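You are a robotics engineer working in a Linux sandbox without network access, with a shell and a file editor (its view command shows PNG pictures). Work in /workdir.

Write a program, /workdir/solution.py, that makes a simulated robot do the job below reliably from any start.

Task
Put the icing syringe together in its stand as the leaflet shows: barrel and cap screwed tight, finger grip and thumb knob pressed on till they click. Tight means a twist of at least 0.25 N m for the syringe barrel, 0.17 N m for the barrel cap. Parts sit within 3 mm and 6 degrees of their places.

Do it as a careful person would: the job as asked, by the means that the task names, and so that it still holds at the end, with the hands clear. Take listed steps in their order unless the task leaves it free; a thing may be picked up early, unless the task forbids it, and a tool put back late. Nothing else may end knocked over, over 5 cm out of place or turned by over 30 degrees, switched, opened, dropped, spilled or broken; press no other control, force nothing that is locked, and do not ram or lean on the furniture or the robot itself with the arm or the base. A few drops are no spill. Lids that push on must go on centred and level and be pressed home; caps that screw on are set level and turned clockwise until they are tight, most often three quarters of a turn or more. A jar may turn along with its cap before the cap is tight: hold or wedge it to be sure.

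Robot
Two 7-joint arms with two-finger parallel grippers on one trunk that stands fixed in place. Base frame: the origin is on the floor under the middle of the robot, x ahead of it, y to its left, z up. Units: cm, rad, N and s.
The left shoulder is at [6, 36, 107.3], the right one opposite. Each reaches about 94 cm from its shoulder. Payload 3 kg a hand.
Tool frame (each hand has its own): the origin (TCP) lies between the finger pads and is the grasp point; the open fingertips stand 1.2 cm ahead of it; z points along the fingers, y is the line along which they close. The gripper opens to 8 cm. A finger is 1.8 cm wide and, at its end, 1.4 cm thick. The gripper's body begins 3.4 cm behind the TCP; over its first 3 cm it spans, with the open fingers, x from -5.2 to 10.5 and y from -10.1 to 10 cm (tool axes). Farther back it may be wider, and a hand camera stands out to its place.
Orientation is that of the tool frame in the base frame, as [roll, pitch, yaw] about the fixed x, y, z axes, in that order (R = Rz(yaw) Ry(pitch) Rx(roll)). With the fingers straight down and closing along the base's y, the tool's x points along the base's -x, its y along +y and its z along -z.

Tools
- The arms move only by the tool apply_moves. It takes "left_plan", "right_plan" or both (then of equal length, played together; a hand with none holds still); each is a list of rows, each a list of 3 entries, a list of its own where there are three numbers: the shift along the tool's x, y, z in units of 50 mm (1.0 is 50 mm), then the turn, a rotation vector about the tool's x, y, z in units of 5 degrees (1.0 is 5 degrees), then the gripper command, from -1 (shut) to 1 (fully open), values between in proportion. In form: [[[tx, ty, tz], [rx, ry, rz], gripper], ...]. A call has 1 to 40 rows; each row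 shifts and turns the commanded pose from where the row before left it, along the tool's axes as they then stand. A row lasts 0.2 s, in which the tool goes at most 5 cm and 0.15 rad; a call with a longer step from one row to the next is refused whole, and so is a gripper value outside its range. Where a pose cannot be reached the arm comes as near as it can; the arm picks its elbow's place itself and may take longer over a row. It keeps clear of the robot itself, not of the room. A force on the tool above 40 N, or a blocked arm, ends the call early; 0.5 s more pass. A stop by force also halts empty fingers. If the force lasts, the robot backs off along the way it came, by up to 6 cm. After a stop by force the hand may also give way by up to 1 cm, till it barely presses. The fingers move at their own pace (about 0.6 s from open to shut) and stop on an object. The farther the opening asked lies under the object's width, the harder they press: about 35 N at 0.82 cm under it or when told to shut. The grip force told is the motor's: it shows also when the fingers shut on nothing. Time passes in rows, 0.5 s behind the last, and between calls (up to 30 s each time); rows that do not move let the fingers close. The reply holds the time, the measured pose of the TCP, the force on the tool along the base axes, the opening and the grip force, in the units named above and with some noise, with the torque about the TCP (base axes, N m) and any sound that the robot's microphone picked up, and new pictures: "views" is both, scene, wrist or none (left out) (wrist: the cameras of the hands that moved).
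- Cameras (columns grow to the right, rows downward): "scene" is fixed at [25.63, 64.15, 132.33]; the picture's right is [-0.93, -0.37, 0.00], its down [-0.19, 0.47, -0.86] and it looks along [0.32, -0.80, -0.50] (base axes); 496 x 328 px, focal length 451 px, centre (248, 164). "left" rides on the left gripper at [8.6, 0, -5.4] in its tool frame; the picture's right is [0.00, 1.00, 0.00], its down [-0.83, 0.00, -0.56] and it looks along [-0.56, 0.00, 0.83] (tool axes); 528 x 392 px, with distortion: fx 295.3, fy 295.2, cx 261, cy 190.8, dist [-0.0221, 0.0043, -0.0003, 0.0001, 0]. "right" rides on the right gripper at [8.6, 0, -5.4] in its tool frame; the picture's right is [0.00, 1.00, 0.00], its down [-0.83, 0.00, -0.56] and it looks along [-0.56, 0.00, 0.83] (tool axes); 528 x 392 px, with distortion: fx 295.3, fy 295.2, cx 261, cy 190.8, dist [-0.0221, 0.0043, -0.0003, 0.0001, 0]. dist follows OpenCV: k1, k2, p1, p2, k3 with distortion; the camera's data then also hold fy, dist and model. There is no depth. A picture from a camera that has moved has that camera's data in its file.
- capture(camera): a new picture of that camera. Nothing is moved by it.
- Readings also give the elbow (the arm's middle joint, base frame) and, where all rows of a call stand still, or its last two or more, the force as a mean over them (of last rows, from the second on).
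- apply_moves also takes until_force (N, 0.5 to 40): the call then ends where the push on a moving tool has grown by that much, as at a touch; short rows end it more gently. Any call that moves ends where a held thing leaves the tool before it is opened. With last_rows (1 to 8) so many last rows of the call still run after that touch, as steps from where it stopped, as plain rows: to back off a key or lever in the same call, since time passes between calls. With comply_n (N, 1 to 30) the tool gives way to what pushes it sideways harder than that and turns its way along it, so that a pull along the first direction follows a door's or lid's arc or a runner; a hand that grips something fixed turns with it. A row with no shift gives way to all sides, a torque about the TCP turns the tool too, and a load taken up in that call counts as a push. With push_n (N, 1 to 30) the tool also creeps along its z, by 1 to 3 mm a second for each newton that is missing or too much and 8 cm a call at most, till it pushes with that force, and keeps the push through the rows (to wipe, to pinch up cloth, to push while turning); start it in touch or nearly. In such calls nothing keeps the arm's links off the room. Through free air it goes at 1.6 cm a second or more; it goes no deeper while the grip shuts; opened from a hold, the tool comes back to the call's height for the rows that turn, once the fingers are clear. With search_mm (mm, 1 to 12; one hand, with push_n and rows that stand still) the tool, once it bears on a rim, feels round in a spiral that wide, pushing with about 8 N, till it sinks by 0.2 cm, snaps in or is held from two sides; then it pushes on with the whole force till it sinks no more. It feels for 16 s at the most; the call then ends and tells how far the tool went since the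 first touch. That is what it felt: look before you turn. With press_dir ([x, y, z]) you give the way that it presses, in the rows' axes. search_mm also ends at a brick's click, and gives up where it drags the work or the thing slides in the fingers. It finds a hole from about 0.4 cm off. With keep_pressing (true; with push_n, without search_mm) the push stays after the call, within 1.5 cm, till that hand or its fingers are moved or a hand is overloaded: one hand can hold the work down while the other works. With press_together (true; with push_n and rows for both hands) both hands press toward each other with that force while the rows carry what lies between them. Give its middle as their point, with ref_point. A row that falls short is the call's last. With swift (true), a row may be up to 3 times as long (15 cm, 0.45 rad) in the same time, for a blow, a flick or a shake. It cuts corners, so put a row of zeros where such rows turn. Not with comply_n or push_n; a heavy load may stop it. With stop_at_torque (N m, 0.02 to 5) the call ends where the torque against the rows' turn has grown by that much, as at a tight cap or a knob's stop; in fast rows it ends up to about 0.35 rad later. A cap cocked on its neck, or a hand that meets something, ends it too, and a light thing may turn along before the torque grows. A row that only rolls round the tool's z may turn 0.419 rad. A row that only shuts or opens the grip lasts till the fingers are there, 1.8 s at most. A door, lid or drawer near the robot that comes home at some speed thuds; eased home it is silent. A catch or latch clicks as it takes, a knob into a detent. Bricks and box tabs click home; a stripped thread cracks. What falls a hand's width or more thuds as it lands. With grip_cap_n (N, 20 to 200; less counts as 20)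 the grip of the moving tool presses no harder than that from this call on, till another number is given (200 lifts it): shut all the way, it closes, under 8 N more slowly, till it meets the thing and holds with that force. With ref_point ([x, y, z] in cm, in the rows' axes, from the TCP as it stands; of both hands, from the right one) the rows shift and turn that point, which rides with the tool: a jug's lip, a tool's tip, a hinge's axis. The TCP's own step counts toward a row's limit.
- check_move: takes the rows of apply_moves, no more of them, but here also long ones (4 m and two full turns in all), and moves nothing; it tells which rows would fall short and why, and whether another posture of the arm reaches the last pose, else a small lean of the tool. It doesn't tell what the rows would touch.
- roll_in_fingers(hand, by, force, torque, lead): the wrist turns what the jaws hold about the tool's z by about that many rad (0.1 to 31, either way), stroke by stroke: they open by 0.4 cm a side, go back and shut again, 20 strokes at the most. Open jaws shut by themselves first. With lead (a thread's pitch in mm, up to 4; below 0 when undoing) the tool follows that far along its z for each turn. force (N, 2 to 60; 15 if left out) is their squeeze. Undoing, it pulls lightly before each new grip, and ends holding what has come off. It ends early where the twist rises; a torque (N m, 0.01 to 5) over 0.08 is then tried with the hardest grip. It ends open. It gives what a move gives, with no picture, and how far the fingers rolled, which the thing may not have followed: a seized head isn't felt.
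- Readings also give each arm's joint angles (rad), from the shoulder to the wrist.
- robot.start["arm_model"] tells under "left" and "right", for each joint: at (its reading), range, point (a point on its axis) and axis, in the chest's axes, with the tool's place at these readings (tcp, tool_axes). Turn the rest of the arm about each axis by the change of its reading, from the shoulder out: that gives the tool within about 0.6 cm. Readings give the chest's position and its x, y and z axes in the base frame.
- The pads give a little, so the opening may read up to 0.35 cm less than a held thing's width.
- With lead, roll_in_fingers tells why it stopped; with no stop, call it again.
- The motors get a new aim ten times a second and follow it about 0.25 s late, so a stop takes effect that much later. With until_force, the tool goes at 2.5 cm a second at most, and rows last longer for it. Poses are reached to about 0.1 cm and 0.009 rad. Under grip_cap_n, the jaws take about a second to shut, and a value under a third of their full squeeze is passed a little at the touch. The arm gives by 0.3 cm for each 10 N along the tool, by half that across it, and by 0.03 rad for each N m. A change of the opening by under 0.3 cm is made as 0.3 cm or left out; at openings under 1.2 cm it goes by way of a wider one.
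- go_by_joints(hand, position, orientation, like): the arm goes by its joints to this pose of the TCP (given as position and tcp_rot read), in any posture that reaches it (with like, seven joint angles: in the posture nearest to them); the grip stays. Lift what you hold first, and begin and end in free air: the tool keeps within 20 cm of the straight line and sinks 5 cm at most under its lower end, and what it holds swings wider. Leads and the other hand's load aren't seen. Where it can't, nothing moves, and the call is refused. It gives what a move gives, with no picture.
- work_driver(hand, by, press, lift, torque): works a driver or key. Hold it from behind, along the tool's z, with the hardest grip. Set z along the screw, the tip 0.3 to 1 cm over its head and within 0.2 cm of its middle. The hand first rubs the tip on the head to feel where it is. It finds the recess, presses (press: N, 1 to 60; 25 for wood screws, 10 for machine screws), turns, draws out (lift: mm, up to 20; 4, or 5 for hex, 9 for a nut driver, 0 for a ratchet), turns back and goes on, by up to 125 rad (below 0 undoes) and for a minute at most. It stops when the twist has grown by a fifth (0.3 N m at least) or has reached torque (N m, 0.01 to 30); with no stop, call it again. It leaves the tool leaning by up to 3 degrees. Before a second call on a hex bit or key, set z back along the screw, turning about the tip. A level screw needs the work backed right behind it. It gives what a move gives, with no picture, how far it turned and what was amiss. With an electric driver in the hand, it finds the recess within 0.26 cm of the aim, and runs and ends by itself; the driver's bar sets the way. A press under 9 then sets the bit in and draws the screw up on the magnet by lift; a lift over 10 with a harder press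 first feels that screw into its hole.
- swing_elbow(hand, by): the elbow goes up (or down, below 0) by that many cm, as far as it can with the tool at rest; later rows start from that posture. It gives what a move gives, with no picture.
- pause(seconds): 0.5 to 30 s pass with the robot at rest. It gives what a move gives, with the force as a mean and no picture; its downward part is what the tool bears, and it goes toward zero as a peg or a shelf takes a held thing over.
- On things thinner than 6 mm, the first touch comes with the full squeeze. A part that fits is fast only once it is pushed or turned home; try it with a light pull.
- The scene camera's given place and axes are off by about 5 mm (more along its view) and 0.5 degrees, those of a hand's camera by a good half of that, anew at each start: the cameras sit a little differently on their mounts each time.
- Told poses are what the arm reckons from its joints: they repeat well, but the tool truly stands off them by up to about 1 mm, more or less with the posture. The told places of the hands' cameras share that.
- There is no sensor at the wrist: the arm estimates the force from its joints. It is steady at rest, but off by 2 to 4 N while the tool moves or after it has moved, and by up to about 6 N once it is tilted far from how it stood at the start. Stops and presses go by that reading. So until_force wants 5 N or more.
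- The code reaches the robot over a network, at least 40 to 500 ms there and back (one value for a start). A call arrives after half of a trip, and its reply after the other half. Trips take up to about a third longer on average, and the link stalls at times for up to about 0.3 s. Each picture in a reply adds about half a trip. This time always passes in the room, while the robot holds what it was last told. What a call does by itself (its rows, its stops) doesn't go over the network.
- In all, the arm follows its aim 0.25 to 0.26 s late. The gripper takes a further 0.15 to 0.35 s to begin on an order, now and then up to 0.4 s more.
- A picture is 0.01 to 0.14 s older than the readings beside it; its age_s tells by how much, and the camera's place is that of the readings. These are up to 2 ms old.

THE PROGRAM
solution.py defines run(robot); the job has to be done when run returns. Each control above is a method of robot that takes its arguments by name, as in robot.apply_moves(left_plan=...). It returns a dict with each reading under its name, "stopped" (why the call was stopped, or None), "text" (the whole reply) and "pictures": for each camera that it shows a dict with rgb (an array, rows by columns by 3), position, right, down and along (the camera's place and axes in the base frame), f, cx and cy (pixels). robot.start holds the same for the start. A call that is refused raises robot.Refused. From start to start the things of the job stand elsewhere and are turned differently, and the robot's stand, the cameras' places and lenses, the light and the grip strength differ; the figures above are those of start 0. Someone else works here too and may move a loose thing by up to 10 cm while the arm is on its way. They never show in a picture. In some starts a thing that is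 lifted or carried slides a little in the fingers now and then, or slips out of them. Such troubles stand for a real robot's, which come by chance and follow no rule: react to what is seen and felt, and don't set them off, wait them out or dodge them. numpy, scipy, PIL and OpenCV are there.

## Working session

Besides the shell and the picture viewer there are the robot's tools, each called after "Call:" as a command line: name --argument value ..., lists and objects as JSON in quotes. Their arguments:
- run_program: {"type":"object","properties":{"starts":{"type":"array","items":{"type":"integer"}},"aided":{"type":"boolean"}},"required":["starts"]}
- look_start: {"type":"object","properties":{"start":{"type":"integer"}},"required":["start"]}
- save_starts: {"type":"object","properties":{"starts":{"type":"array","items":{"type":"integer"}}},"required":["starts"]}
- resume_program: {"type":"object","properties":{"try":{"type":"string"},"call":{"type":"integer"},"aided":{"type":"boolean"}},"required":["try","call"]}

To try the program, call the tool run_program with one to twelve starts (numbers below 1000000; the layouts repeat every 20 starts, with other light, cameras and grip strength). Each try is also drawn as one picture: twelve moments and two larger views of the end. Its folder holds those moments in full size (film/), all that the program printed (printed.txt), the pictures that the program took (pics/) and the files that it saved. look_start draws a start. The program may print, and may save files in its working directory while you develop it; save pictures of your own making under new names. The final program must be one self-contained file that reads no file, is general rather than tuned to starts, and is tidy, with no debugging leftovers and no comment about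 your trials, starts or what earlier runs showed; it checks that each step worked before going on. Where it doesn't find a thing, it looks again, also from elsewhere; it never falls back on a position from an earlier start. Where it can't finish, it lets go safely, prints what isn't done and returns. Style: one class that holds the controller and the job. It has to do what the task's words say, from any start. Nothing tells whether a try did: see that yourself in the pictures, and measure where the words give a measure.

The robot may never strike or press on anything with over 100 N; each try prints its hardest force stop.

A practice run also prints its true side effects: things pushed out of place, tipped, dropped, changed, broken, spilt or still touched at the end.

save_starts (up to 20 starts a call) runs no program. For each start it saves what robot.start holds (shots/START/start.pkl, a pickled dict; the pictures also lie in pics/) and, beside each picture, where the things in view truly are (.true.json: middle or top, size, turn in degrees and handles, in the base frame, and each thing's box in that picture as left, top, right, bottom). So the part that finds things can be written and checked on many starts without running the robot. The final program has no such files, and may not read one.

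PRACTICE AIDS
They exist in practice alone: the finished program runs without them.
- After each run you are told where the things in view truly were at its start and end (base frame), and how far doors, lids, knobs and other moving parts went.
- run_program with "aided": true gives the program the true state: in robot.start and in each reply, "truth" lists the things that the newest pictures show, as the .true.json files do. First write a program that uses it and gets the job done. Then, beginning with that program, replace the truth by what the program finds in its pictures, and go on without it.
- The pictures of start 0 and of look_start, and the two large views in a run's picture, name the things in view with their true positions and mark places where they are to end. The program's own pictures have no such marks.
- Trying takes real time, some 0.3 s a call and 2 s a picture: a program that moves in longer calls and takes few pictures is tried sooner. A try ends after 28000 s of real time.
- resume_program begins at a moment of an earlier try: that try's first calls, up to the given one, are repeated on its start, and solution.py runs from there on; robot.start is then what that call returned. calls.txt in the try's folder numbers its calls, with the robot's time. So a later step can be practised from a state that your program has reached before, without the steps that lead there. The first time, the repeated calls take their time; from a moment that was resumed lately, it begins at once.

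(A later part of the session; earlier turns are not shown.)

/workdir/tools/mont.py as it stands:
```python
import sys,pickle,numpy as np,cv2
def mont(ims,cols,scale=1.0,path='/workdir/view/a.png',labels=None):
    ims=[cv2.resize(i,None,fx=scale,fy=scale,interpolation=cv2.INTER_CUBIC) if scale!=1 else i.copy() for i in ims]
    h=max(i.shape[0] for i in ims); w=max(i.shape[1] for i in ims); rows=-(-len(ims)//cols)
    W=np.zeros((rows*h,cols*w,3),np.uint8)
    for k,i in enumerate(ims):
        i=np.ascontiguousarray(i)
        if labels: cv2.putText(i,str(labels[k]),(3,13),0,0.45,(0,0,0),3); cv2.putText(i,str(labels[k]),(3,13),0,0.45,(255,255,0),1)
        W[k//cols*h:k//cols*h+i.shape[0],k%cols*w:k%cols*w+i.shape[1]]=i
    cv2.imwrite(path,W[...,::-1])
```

Call:
run_program --starts '[4]' --aided true

```text
start 4: the program ran to its end; ended at 58 s after 40 calls; force stops 0; side effects: none; picture: runs/005_start4/film.png
truly, at the start (base frame, cm): syringe stand middle [61.6, 9.2, 77.2], turned -90.0 degrees; nozzle ring middle [52.2, 21.2, 75.1], turned -169.0 degrees; star nozzle middle [55.3, -6.4, 76.8], turned -63.0 degrees; silicone seal middle [65.6, 28.6, 78.4], turned -89.0 degrees; syringe plunger middle [64.5, -17.8, 80.7], turned 51.0 degrees; syringe barrel middle [64.5, -4.4, 76.0], turned 75.0 degrees; barrel cap middle [51.6, 6.3, 75.4], turned -90.0 degrees; finger grip middle [52.6, -17.6, 75.3], turned -159.0 degrees; thumb knob middle [49.1, -8.6, 74.9], turned -93.0 degrees; syringe leaflet middle [80.0, 7.5, 88.3], turned -91.0 degrees; nozzle holder middle [65.6, 25.0, 76.2], turned -89.0 degrees
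truly, at the end (base frame, cm): syringe stand middle [61.6, 9.2, 77.2], turned -90.0 degrees; nozzle ring middle [52.2, 21.2, 75.1], turned -169.0 degrees; star nozzle middle [55.3, -6.4, 76.8], turned -63.0 degrees; silicone seal middle [65.6, 28.6, 78.4], turned -89.0 degrees; syringe plunger middle [64.5, -17.8, 80.7], turned 51.0 degrees; syringe barrel middle [64.5, -4.4, 76.0], turned 75.0 degrees; barrel cap middle [51.6, 6.3, 75.4], turned -90.0 degrees; finger grip middle [52.6, -17.6, 75.3], turned -159.0 degrees; thumb knob middle [49.1, -8.6, 74.9], turned -93.0 degrees; syringe leaflet middle [81.5, 7.4, 88.3], turned -90.0 degrees; nozzle holder middle [65.6, 25.0, 76.2], turned -89.0 degrees
truly, parts that move: light switch rocker turns from -7 (shut) to 7 (open) degrees: 7 at the start, 7 to 7 on the way, 7 at the end
 0.0 24.6
grip 0.0 24.4 26.0
go left [ 50.    10.71 107.03] err [-0.11 -0.03  0.07] [ 0.    -0.004  0.001] t 27.6 [0.953, -0.225, -0.634, 2.44, 1.124, 0.892, -2.019] [-2.3, 0.3, -1.1]
go right [ 50. -10. 103.] err [ 0.1  -0.06  0.04] [-0.002  0.003 -0.004] t 30.6 [0.23, -0.061, 0.298, 2.25, 0.023, 0.956, 0.518] [-1.0, -1.1, -0.6]
go left [ 50.     3.71 107.03] err [ 0.07  0.03 -0.01] [ 0.003 -0.003  0.001] t 31.6 [1.021, -0.122, -0.557, 2.36, 1.25, 0.829, -2.0] [-0.7, 1.0, 2.0]
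go left [ 50.  35. 110.] err [ 0.02  0.01 -0.07] [-0.002  0.007  0.001] t 35.0 [0.152, -0.346, -0.119, 2.36, -0.042, 1.131, 0.058] [-1.5, -1.6, -0.4]
grip 8.0 0.0 36.6
go right [71.1  22.5  98.18] err [-1.49 -2.39  0.42] [ 0.003  0.021 -0.   ] t 39.5 [0.716, 1.208, 0.208, 0.445, -0.438, 1.274, 0.852] [-0.2, -2.8, -0.4]
go right [79.1  22.5  92.18] err [-9.41 -2.43  6.19] [ 0.003  0.021 -0.   ] t 40.7 [0.721, 1.183, 0.166, 0.49, -0.396, 1.248, 0.852] [0.9, -4.3, 0.8]
go right [71.1  22.5  98.18] err [-1.45 -2.43  0.21] [ 0.003  0.021 -0.   ] t 41.8 [0.757, 1.157, 0.035, 0.532, -0.274, 1.222, 0.833] [2.2, -1.9, -0.6]
go right [71.1   2.5  98.18] err [0.03 0.12 0.01] [ 0.001  0.002 -0.004] t 44.2 [0.637, 0.593, -0.093, 1.541, -0.204, 0.723, 0.707] [-0.1, -4.6, 1.2]
go right [79.1   2.5  92.18] err [-0.   -0.06  0.03] [-0.002  0.002  0.003] t 45.4 [0.553, 0.927, -0.072, 1.127, -0.159, 0.792, 0.613] [-0.7, -0.9, 2.8]
go right [71.1   2.5  98.18] err [ 0.01 -0.03 -0.12] [-0.001 -0.002  0.003] t 47.5 [0.635, 0.592, -0.093, 1.552, -0.206, 0.714, 0.7] [-1.4, -1.1, 1.1]
go right [66.56 10.5  89.18] err [ 0.19 -0.06  0.07] [-0.001 -0.003 -0.   ] t 48.6 [0.768, 0.756, -0.11, 1.504, -0.258, 0.628, 0.887] [1.4, -3.4, 1.4]
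go right [74.56 10.5  83.18] err [-0.15  0.04  0.04] [ 0.001 -0.002 -0.005] t 49.8 [0.674, 1.098, -0.082, 1.049, -0.206, 0.726, 0.787] [0.4, -2.6, 0.3]
go right [66.56 10.5  89.18] err [ 0.02 -0.02 -0.1 ] [ 0.003 -0.003 -0.   ] t 51.1 [0.77, 0.754, -0.112, 1.513, -0.253, 0.618, 0.888] [-1.1, -2.4, 1.5]
go right [ 52.72 -17.8   99.63] err [ 0.09 -0.05  0.11] [-0.001  0.001  0.007] t 53.5 [1.091, -0.19, -0.787, 2.552, -1.758, 0.316, 1.887] [1.0, 0.1, 1.9]
go right [ 56.72 -17.8   87.63] err [-0.03  0.    0.05] [-0.003  0.002 -0.001] t 56.4 [2.269, -0.604, -1.963, 2.424, -2.215, 0.696, 2.072] [2.4, -1.9, 3.8]
go right [ 62.61 -17.8   91.01] err [-0.06 -0.06  0.01] [-0.003  0.003 -0.001] t 57.6 [2.229, -0.742, -1.906, 2.281, -2.105, 0.726, 1.824] [-1.3, -1.5, 2.1]
61.82609677314758
```

```bash
cd /workdir; python3 - <<'E'
import sys; sys.path.insert(0,'tools')
from mont import *
S=pickle.load(open('runs/005_start4/shots.pkl','rb'))
mont([s['pic']['rgb'][::-1,::-1] for s in S if s['tag']!='leaf 15 87'][:12],3,1.0,labels=[s['tag'] for s in S if s['tag']!='leaf 15 87'])
print([s['tag'] for s in S])
E
```

```text
['hand y', 'hand x back?', 'hand x', 'fingers open', 'fingers part', 'own part', 'fingers shut', 'own shut', 'fingers side', 'leaf 15 87', 'leaf -5 87', 'leaf 3 78', 'plunger', 'plunger top']
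```

View /workdir/view/a.png

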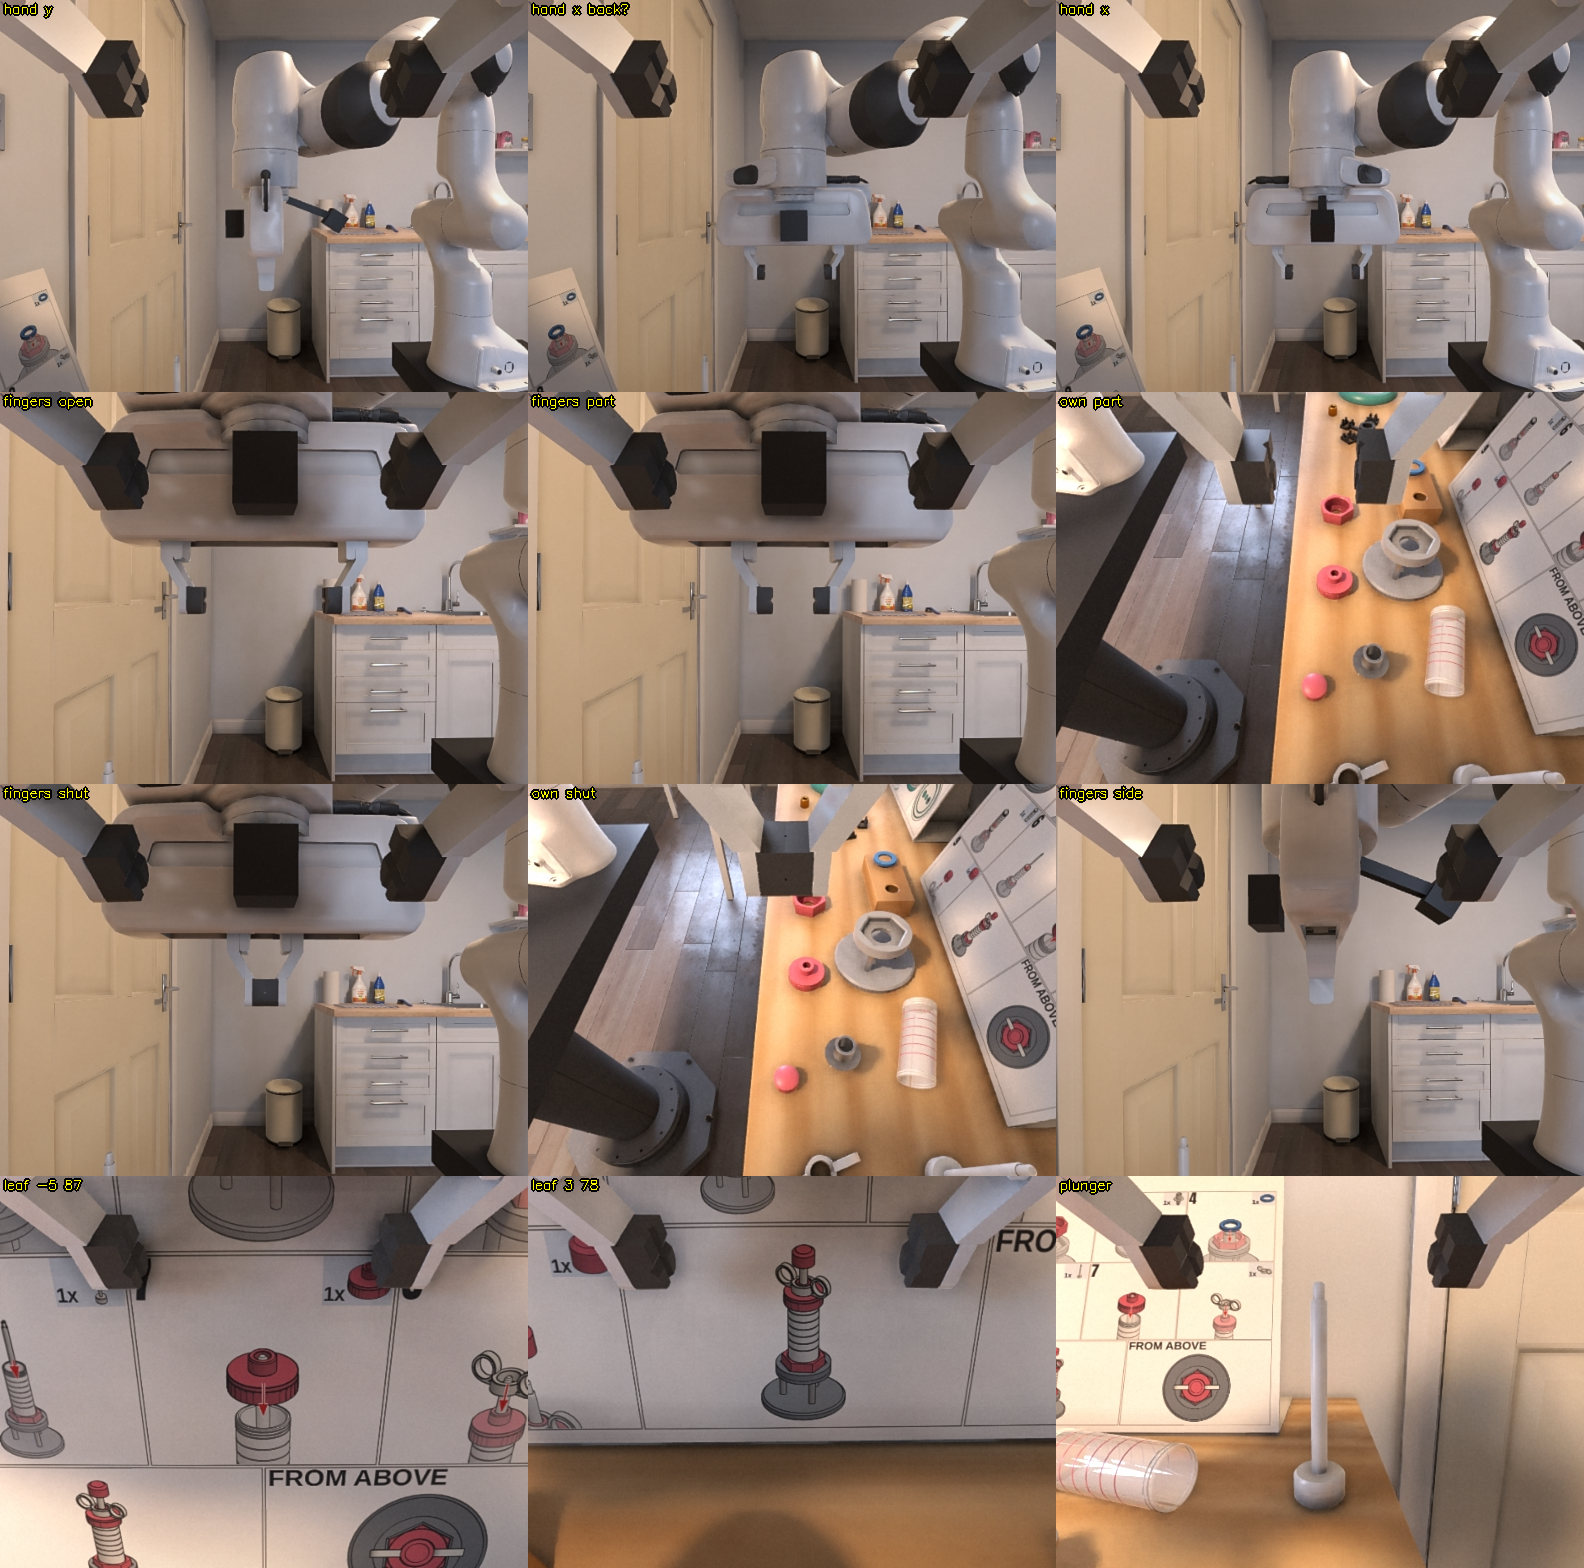

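```bash
cd /workdir; python3 - <<'E'
import sys; sys.path.insert(0,'tools')
from mont import *
S={s['tag']:s for s in pickle.load(open('runs/005_start4/shots.pkl','rb'))}
def c(t,x,y,w=130,h=130,g=1.0): 
    a=S[t]['pic']['rgb'][::-1,::-1][y:y+h,x:x+w]; return (255*(a/255.)**g).astype(np.uint8)
mont([c('leaf -5 87',200,165),c('leaf 3 78',210,60),c('hand y',50,10,g=.5),c('fingers open',130,120,g=.6),c('own part',150,10,g=.5),c('fingers shut',200,120,g=.6)],3,4.4)
E
```

```text
(no output)
```

View /workdir/view/a.png

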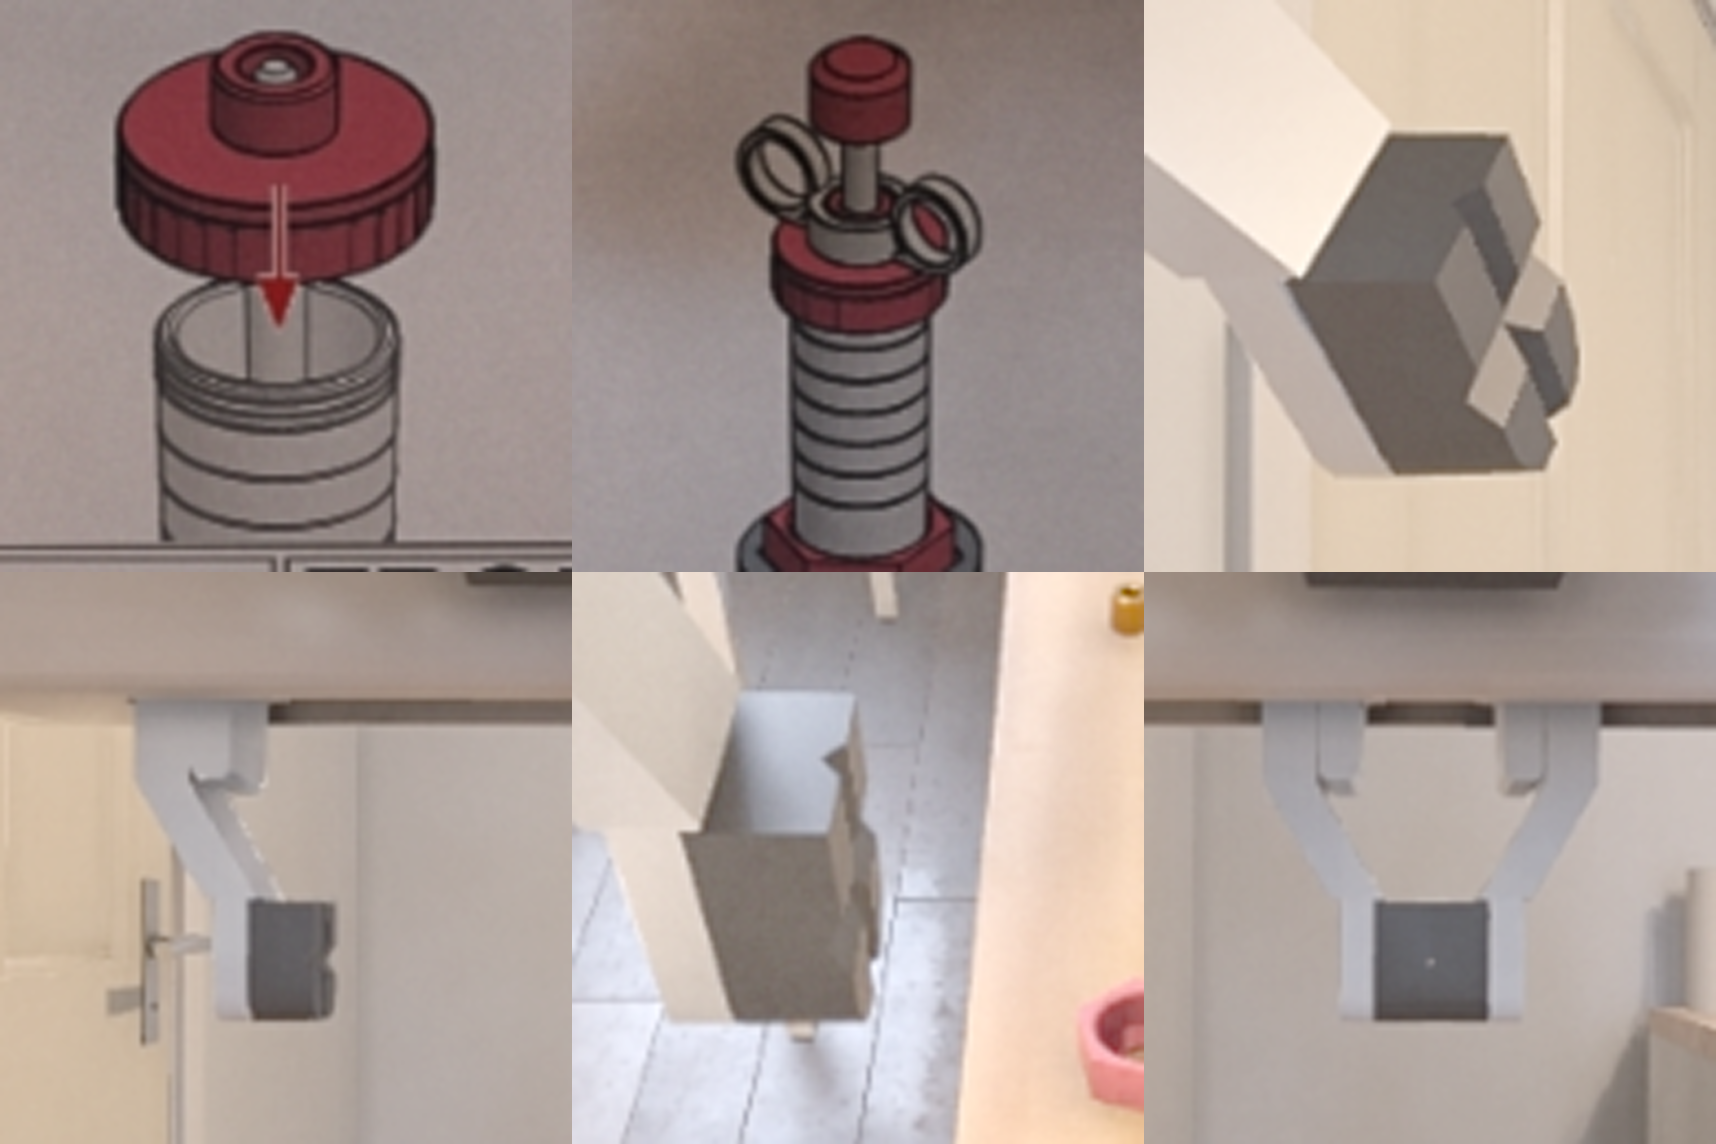

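```bash
cd /workdir; cat > dev/vis0.py <<'E'
import numpy as np, cv2
from types import SimpleNamespace as NS
from scipy.spatial.transform import Rotation
def rotv(v): return Rotation.from_rotvec(v).as_matrix()
def frame(p=(0,0,0),R=None):
    T=np.eye(4); T[:3,3]=p
    if R is not None: T[:3,:3]=R
    return T
def apply(T,P): return P@T[:3,:3].T+T[:3,3]
def unit(v): return v/np.maximum(np.linalg.norm(v,axis=-1,keepdims=True),1e-9)
def lathe(profile,place=np.eye(4),n=48):
    a=np.arange(n)*2*np.pi/n
    hexa=1/np.cos((a+np.pi/6)%(np.pi/3)-np.pi/6)
    loops=[]
    for r,z,*h in profile:
        rr=max(r,1e-3)*(hexa if h else np.full(n,2/(1+np.cos(np.pi/n))))
        loops.append(np.c_[rr*np.cos(a),rr*np.sin(a),np.full(n,z)])
    return apply(place,np.array(loops))
def build(grids,gap=0.45):
    Q,P,D,N=[],[],[],[]
    for V in grids:
        R=np.roll(V,-1,1); U=np.roll(V,-1,0); W=np.roll(R,-1,0)
        nn=unit(np.cross(W-V,U-R))
        Q.append(np.stack([V,R,W,U],2).reshape(-1,4,3))
        for B,m in ((R,np.roll(nn,1,0)),(U,np.roll(nn,1,1))):
            for a,b,n1,n2 in zip(*(x.reshape(-1,3) for x in (V,B,nn,m))):
                L=np.linalg.norm(b-a)
                if L<0.03 or n1@n2>0.9999: continue
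                k=int(np.ceil(L/gap))
                for t in (np.arange(k)+.5)/k: P.append(a+t*(b-a)); D.append((b-a)/k); N.append((n1,n2))
    N=np.array(N)
    return NS(quads=np.concatenate(Q),at=np.array(P),along=np.array(D),faces=N,sharp=(N[:,0]*N[:,1]).sum(1)<0.87)
def hidden(P,eye,quads,tol=0.06):
    v=quads-eye; n=unit(np.cross(v[:,2]-v[:,0],v[:,3]-v[:,1])); h=(n*v[:,0]).sum(1); f=h<0
    v,n,h=v[f],n[f],h[f]; d=(P-eye).astype(np.float32)
    side=np.cross(v,np.roll(v,-1,1)).astype(np.float32)
    ins=((side.reshape(-1,3)@d.T).reshape(-1,4,len(d))<=0).all(1)
    return (ins&(n@d.T<h[:,None]-tol)).any(0)
def outline(shape,T,eye,others=()):
    e=apply(np.linalg.inv(T),eye); front=np.einsum('ikj,ij->ik',shape.faces,e-shape.at)>0
    rim=front[:,0]!=front[:,1]
    idx=np.flatnonzero(rim|(shape.sharp&front[:,0]))
    P=apply(T,shape.at[idx])
    ok=~hidden(P,eye,np.concatenate([apply(T,shape.quads),*others]))
    return idx[ok],rim[idx[ok]]
def view(pic,fix=np.zeros(6)):
    u,_,v=np.linalg.svd(np.array([pic['right'],pic['down'],pic['along']],float).T)
    told=frame(pic['position'],u@v)
    return NS(rgb=pic['rgb'],told=told,pose=told@frame(fix[:3],rotv(fix[3:])),f=np.array([pic['f'],pic.get('fy',pic['f'])]),c=np.array([pic['cx'],pic['cy']]),dist=np.array(pic.get('dist',np.zeros(5))))
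def project(v,P):
    Q=(P-v.pose[:3,3])@v.pose[:3,:3]; z=np.maximum(Q[...,2],1e-3); x=Q[...,0]/z; y=Q[...,1]/z; r=np.minimum(x*x+y*y,2); k1,k2,p1,p2,k3=v.dist
    g=1+r*(k1+r*(k2+r*k3))
    return np.stack([x*g+2*p1*x*y+p2*(r+2*x*x),y*g+p1*(r+2*y*y)+2*p2*x*y],-1)*v.f+v.c
def sample(img,uv):
    uv=uv.astype(np.float32)
    return cv2.remap(img,uv[...,0],uv[...,1],cv2.INTER_CUBIC,borderMode=cv2.BORDER_REPLICATE)
def draw(v,items,box=None,s=4):
    uvs=[]
    for shape,T in items:
        idx,rim=outline(shape,T,v.pose[:3,3],[apply(t,o.quads) for o,t in items if o is not shape]); uvs.append(project(v,apply(T,shape.at[idx])))
    uv=np.concatenate(uvs)
    if box is None:
        c=(uv.min(0)+uv.max(0))/2; h=(uv.max(0)-uv.min(0)).max()/2+8; box=(c[0]-h,c[1]-h,2*h); s=560/(2*h)
    M=np.array([[s,0,-box[0]*s],[0,s,-box[1]*s]]); n=int(box[2]*s)
    im=cv2.warpAffine(v.rgb,M,(n,n),flags=cv2.INTER_CUBIC)
    for p in uv: cv2.circle(im,tuple(np.round((p-box[:2])*s*16).astype(int)),18,(0,255,0),-1,cv2.LINE_AA,4)
    return np.ascontiguousarray(im[::-1,::-1])
E
cat > dev/geo0.py <<'E'
from vis0 import *
H=6
def tr(x,y,z,R=None): return frame((x,y,z),R)
G={
'stand':(dict(R=5.8,h=0.75,c=0.25,top=6.5,r=3.7,low=5.1,hx=2.56,ch=0.22,fl=5.6,hole=1.45,leg=2.9),
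  lambda d:[lathe([(0,0),(d.R,0),(d.R,d.h),(d.R-d.c,d.h+d.c),(0,d.h+d.c)]),
            lathe([(d.hole,d.low),(d.r,d.low),(d.r,d.top),(d.hx+d.ch,d.top,H),(d.hx,d.top-d.ch,H),(d.hx,d.fl,H),(d.hole,d.fl)])]),
'ring':(dict(a=2.5,h=2.1,b=2.05,c=0.15,fl=0.3,hole=1.1),
  lambda d:[lathe([(d.hole,0),(d.a,0,H),(d.a,d.h,H),(d.b+d.c,d.h),(d.b,d.h-d.c),(d.b,d.fl),(d.hole,d.fl)])]),
'nozzle':(dict(t=0.45,c=0.9,z=3.0,th=0.15,R=1.95,r=1.05,h=5.7,i=0.8),
  lambda d:[lathe([(0,0),(d.t,0),(d.c,d.z),(d.R,d.z),(d.R,d.z+d.th),(d.r,d.z+d.th),(d.r,d.h),(d.i,d.h),(d.i,2.5),(0,2.5)])]),
'seal':(dict(R=2.0,i=1.15,h=0.6),lambda d:[lathe([(d.i,0),(d.R,0),(d.R,d.h),(d.i,d.h)])]),
'barrel':(dict(R=1.95,i=1.75,h=10.),lambda d:[lathe([(d.i,0),(d.R,0),(d.R,d.h),(d.i,d.h)])]),
'plunger':(dict(R=1.65,z=1.8,r=0.5,z2=12.4,t=0.4,h=13.5),lambda d:[lathe([(0,0),(d.R,0),(d.R,d.z),(d.r,d.z),(d.r,d.z2),(d.t,d.z2),(d.t,d.h),(0,d.h)])]),
'cap':(dict(R=2.5,z=1.55,r=1.0,h=2.8,i=0.58),lambda d:[lathe([(2.05,0),(d.R,0),(d.R,d.z),(d.r,d.z),(d.r,d.h),(d.i,d.h),(d.i,1.2),(2.05,1.2)])]),
'grip':(dict(R=1.5,i=1.02,h=1.2,x=2.62,z=1.35,lo=1.33,li=1.03,w=0.4),lambda d:[lathe([(d.i,0),(d.R,0),(d.R,d.h),(d.i,d.h)])]+[lathe([(d.li,-d.w),(d.lo,-d.w),(d.lo,d.w),(d.li,d.w)],tr(s*d.x,0,d.z,rotv([np.pi/2,0,0]))) for s in(-1,1)]),
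'knob':(dict(R=1.4,z=1.5,h=1.8),lambda d:[lathe([(0,0),(d.R,0),(d.R,d.z),(0.7,d.z+(d.h-d.z)*.75),(0,d.h)])]),
}
NAME={'stand':'syringe stand','ring':'nozzle ring','nozzle':'star nozzle','seal':'silicone seal','barrel':'syringe barrel','plunger':'syringe plunger','cap':'barrel cap','grip':'finger grip','knob':'thumb knob'}
def tpose(t):
    Rz=rotv([0,0,np.radians(t['yaw'])])
    if t['tilt']==90: R=Rz@rotv([0,-np.pi/2,0]); return frame(np.array(t['centre'])-R[:,2]*5,R)
    return frame([*t['centre'][:2],t['foot_top_z'][0]],Rz)
E
cat > tools/measure.py <<'E'
import sys,pickle; sys.path[:0]=['/workdir/dev','/workdir/tools']
from geo0 import *; from mont import mont
S=pickle.load(open('runs/004_start4/shots.pkl','rb'))+[s for s in pickle.load(open('runs/005_start4/shots.pkl','rb')) if 'plunger' in s['tag']]
TR={t['name']:t for t in S[0]['truth']}
for s in S:
    for t in s['truth']: TR.setdefault(t['name'],t)
obs=[(k,s) for s in S for k in G if NAME[k] in s['tag'] or s['tag'].startswith(k)]
obs+=[(k,S[i]) for k,i in (('stand',12),('nozzle',9),('plunger',4),('knob',4),('barrel',-2))]
obs+=[('stand',s) for s in S if s['tag'] in('nozzle ring 16 0 20',)]
names=[];x0=[];sg=[]
def add(n,v,s): names.append(n); x0.append(v); sg.append(s)
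for h in('left','right'):
    for i in range(6): add((h,i),0,0.3 if i<3 else 0.006)
for k in G:
    for i in range(4): add((k,i),0,[0.03,0.03,0.03 if k in('seal','barrel') else 1e-3,0.005][i])
    for n,v in G[k][0].items(): add((k,n),v,0.15)
x0=np.array(x0,float); sg=np.array(sg); ix={n:i for i,n in enumerate(names)}; x=x0.copy()
def geo(k,x): return G[k][1](NS(**{n:x[ix[k,n]] for n in G[k][0]}))
def pose(k,x):
    T=tpose(TR[NAME[k]]); d=[x[ix[k,i]] for i in range(4)]; T[:3,3]+=d[:3]; T[:3,:3]=rotv([0,0,d[3]])@T[:3,:3]; return T
def fix(h,x): return x[ix[h,0]:ix[h,0]+6]
def bary(grids,shape):
    V=np.concatenate([g.reshape(-1,3) for g in grids]); from scipy.spatial import cKDTree
    # the two end vertices of each sample's edge
    A=[];o=0
    for g in grids:
        I=np.arange(g.shape[0]*g.shape[1]).reshape(g.shape[:2])+o; o+=I.size
        A+= [np.c_[I.ravel(),np.roll(I,-1,1).ravel()],np.c_[I.ravel(),np.roll(I,-1,0).ravel()]]
    A=np.concatenate(A); a=V[A[:,0]]; e=V[A[:,1]]-a; out=[]
    for p in shape.at:
        t=np.clip(((p-a)*e).sum(1)/np.maximum((e*e).sum(1),1e-9),0,1); j=np.argmin(np.linalg.norm(a+t[:,None]*e-p,axis=1)); out.append((A[j,0],A[j,1],t[j]))
    out=np.array(out); return out[:,0].astype(int),out[:,1].astype(int),out[:,2:]
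for it,sig in enumerate((4,3,2,1.5,1,0.8,0.7,0.7)):
    Hs=np.diag(1/sg**2); g=-(x-x0)/sg**2; sh={k:build(geo(k,x)) for k in G}; bs={k:bary(geo(k,x),sh[k]) for k in G}
    for k,s in obs:
        h=s['cam']; v=view(s['pic'],fix(h,x)); T=pose(k,x); idx,rim=outline(sh[k],T,v.pose[:3,3])
        def uvf(x):
            V=np.concatenate([g.reshape(-1,3) for g in geo(k,x)]); a,b,t=bs[k]
            return project(view(s['pic'],fix(h,x)),apply(pose(k,x),(V[a]*(1-t)+V[b]*t)[idx]))
        uv=uvf(x); tg=project(v,apply(T,sh[k].at[idx]+sh[k].along[idx]*.1))-uv; L=np.linalg.norm(tg,axis=1)*10; tg=unit(tg); n=tg[:,::-1]*[1,-1]
        ds=np.arange(-8,8.01,.25); img=cv2.GaussianBlur(v.rgb.astype(np.float32),(0,0),.6)
        pr=sum(sample(img,uv[:,None]+n[:,None]*ds[:,None]+tg[:,None]*o) for o in(-1,0,1))/3
        gr=np.gradient(pr,axis=1)*4; gm=np.sqrt((gr**2).sum(-1)+6*((gr-gr.mean(-1,keepdims=True))**2).sum(-1))
        pk=(gm>=np.roll(gm,1,1))&(gm>np.roll(gm,-1,1)); w=pk*gm**2/(gm**2+15**2)*np.exp(-ds**2/2/sig**2)
        W=w.sum(1); d=(w*ds).sum(1)/np.maximum(W,1e-9); W=W/(W+.2)*np.minimum(L/4,1)*((uv>3)&(uv<[524,388])).all(1)*~((uv[:,1]>270)&(abs(uv[:,0]-261)>100))
        J=np.zeros((len(uv),len(x)))
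        for nme,i in ix.items():
            if nme[0] in(h,k):
                xx=x.copy(); xx[i]+=1e-3; J[:,i]=((uvf(xx)-uv)*n).sum(1)/1e-3
        Hs+=J.T@(J*W[:,None])/sig**2; g+=J.T@(W*d)/sig**2
    x+=np.linalg.solve(Hs,g)
for h in('left','right'): print(h,fix(h,x).round(4))
for k in G: print(k,[round(x[ix[k,i]],3) for i in range(4)],{n:round(float(x[ix[k,n]]),3) for n in G[k][0]})
ims=[draw(view(s['pic'],fix(s['cam'],x)),[(build(geo(k,x)),pose(k,x))]) for k,s in obs]
pickle.dump((ims,[k+' '+s['tag'] for k,s in obs]),open('/tmp/ims.pkl','wb'))
sel=[0,4,7,9,12,14,15,18,21,22,23,16]
mont([ims[i] for i in sel],4,0.8)
E
time python3 tools/measure.py
```

```text
left [-0.1087  0.2606  0.3788  0.0061  0.0029  0.0009]
right [-0.2895 -0.0389  0.097   0.0021  0.0053 -0.001 ]
stand [np.float64(-0.088), np.float64(0.094), np.float64(0.0), np.float64(-0.001)] {'R': 5.813, 'h': 0.895, 'c': -0.005, 'top': 6.483, 'r': 3.703, 'low': 5.011, 'hx': 2.544, 'ch': 0.202, 'fl': 5.552, 'hole': 1.398, 'leg': 2.9}
ring [np.float64(-0.021), np.float64(0.052), np.float64(0.0), np.float64(0.002)] {'a': 2.507, 'h': 2.104, 'b': 2.051, 'c': 0.132, 'fl': 0.329, 'hole': 1.043}
nozzle [np.float64(0.04), np.float64(-0.008), np.float64(0.0), np.float64(-0.0)] {'t': 0.47, 'c': 0.843, 'z': 3.172, 'th': 0.035, 'R': 1.901, 'r': 0.959, 'h': 5.603, 'i': 0.909}
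seal [np.float64(-0.077), np.float64(0.022), np.float64(0.07), np.float64(0.0)] {'R': 1.993, 'i': 1.154, 'h': 0.421}
barrel [np.float64(-0.056), np.float64(-0.097), np.float64(-0.022), np.float64(0.001)] {'R': 1.911, 'i': 1.886, 'h': 9.758}
plunger [np.float64(0.056), np.float64(-0.009), np.float64(-0.0), np.float64(0.0)] {'R': 1.62, 'z': 1.651, 'r': 0.413, 'z2': 12.476, 't': 0.241, 'h': 13.484}
cap [np.float64(-0.074), np.float64(0.088), np.float64(0.0), np.float64(0.0)] {'R': 2.489, 'z': 1.588, 'r': 0.988, 'h': 2.757, 'i': 0.568}
grip [np.float64(-0.072), np.float64(0.102), np.float64(0.0), np.float64(0.002)] {'R': 1.451, 'i': 1.11, 'h': 1.183, 'x': 2.629, 'z': 1.358, 'lo': 1.187, 'li': 1.149, 'w': 0.434}
knob [np.float64(0.036), np.float64(0.141), np.float64(-0.0), np.float64(-0.0)] {'R': 1.403, 'z': 1.459, 'h': 1.8}
real	0m11.861s
user	0m16.117s
sys	0m0.252s
```

View /workdir/view/a.png

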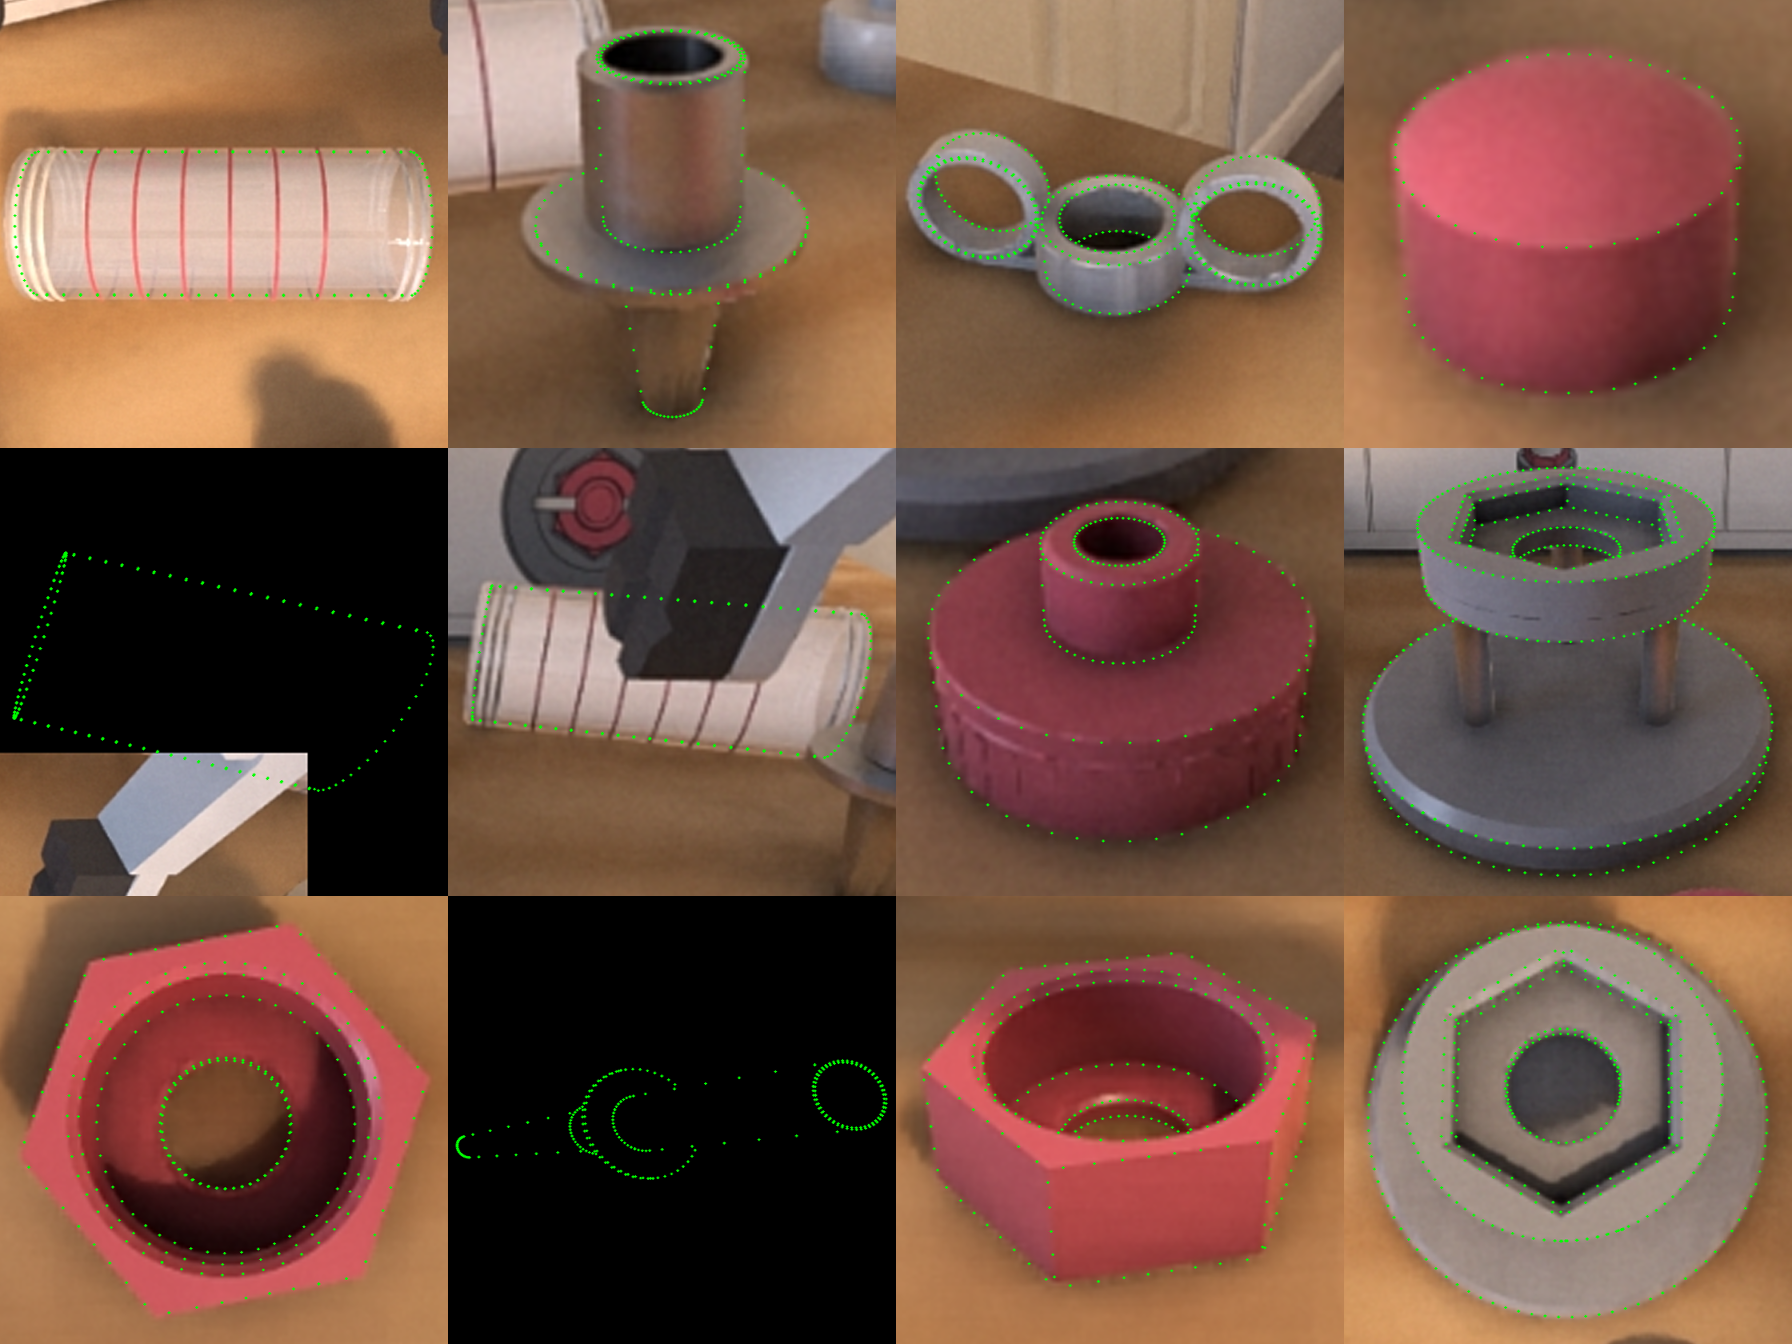

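```bash
cd /workdir; python3 - <<'E'
s=open('tools/measure.py').read()
s=s.replace("obs+=[(k,S[i]) for k,i in (('stand',12),('nozzle',9),('plunger',4),('knob',4),('barrel',-2))]","obs+=[(k,S[i]) for k,i in (('stand',12),('plunger',4),('barrel',-2),('barrel',4))]")
s=s.replace("enumerate((4,3,2,1.5,1,0.8,0.7,0.7))","enumerate((5,4,3,2,1.5,1,0.8,0.8,0.8,0.7,0.7,0.7,0.7,0.7))")
s=s.replace("    Hs=np.diag(1/sg**2); g=-(x-x0)/sg**2;","    sq=np.where([isinstance(n[1],str) and it<7 for n in names],1e-4,sg); Hs=np.diag(1/sq**2); g=-(x-x0)/sq**2;")
s=s.replace("[0.03,0.03,0.03 if","[0.06,0.06,0.05 if")
s=s.replace("sel=[0,4,7,9,12,14,15,18,21,22,23,16]","print([(i,k) for i,(k,s) in enumerate(obs)]); sel=[0,3,4,5,7,15,19,21,22,23,26,2]")
open('tools/measure.py','w').write(s)
s=open('dev/geo0.py').read()
s=s.replace("h=0.75,c=0.25,top=6.5,r=3.7,low=5.1,hx=2.56,ch=0.22,fl=5.6,hole=1.45","h=0.75,c=0.25,top=6.5,r=3.7,low=5.0,hx=2.55,ch=0.2,fl=5.55,hole=1.4")
s=s.replace("'seal':(dict(R=2.0,i=1.15,h=0.6)","'seal':(dict(R=2.0,i=1.15,h=0.55)")
open('dev/geo0.py','w').write(s)
E
python3 tools/measure.py | sed 's/np.float64//g'
```

```text
left [-0.0082  0.1575  0.3482  0.001  -0.0005  0.0017]
right [-0.3422 -0.0782  0.1207  0.0004  0.0063 -0.0012]
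stand [(-0.091), (0.059), (0.0), (-0.002)] {'R': 5.801, 'h': 0.87, 'c': 0.301, 'top': 6.471, 'r': 3.703, 'low': 4.999, 'hx': 2.544, 'ch': 0.205, 'fl': 5.539, 'hole': 1.398, 'leg': 2.9}
ring [(-0.058), (0.107), (0.0), (0.001)] {'a': 2.513, 'h': 2.1, 'b': 2.058, 'c': 0.151, 'fl': 0.332, 'hole': 1.044}
nozzle [(0.062), (0.063), (-0.0), (0.0)] {'t': 0.547, 'c': 0.964, 'z': 3.0, 'th': 0.22, 'R': 1.973, 'r': 1.037, 'h': 5.626, 'i': 0.803}
seal [(-0.117), (0.075), (0.072), (0.0)] {'R': 1.998, 'i': 1.156, 'h': 0.416}
barrel [(0.032), (0.14), (-0.066), (0.002)] {'R': 1.967, 'i': 1.902, 'h': 10.012}
plunger [(0.074), (0.038), (-0.0), (0.0)] {'R': 1.586, 'z': 1.706, 'r': 0.501, 'z2': 12.455, 't': 0.338, 'h': 13.451}
cap [(-0.092), (0.05), (0.0), (0.0)] {'R': 2.486, 'z': 1.578, 'r': 0.994, 'h': 2.748, 'i': 0.567}
grip [(0.009), (0.133), (0.0), (-0.004)] {'R': 1.5, 'i': 1.041, 'h': 1.137, 'x': 2.622, 'z': 1.314, 'lo': 1.31, 'li': 1.029, 'w': 0.399}
knob [(0.035), (0.108), (-0.0), (-0.0)] {'R': 1.404, 'z': 1.443, 'h': 1.8}
[(0, 'barrel'), (1, 'barrel'), (2, 'barrel'), (3, 'nozzle'), (4, 'nozzle'), (5, 'grip'), (6, 'grip'), (7, 'grip'), (8, 'knob'), (9, 'knob'), (10, 'barrel'), (11, 'cap'), (12, 'barrel'), (13, 'cap'), (14, 'barrel'), (15, 'cap'), (16, 'stand'), (17, 'stand'), (18, 'stand'), (19, 'ring'), (20, 'nozzle'), (21, 'ring'), (22, 'nozzle'), (23, 'ring'), (24, 'nozzle'), (25, 'seal'), (26, 'seal'), (27, 'seal'), (28, 'plunger'), (29, 'plunger'), (30, 'stand'), (31, 'plunger'), (32, 'barrel'), (33, 'barrel'), (34, 'stand')]
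```

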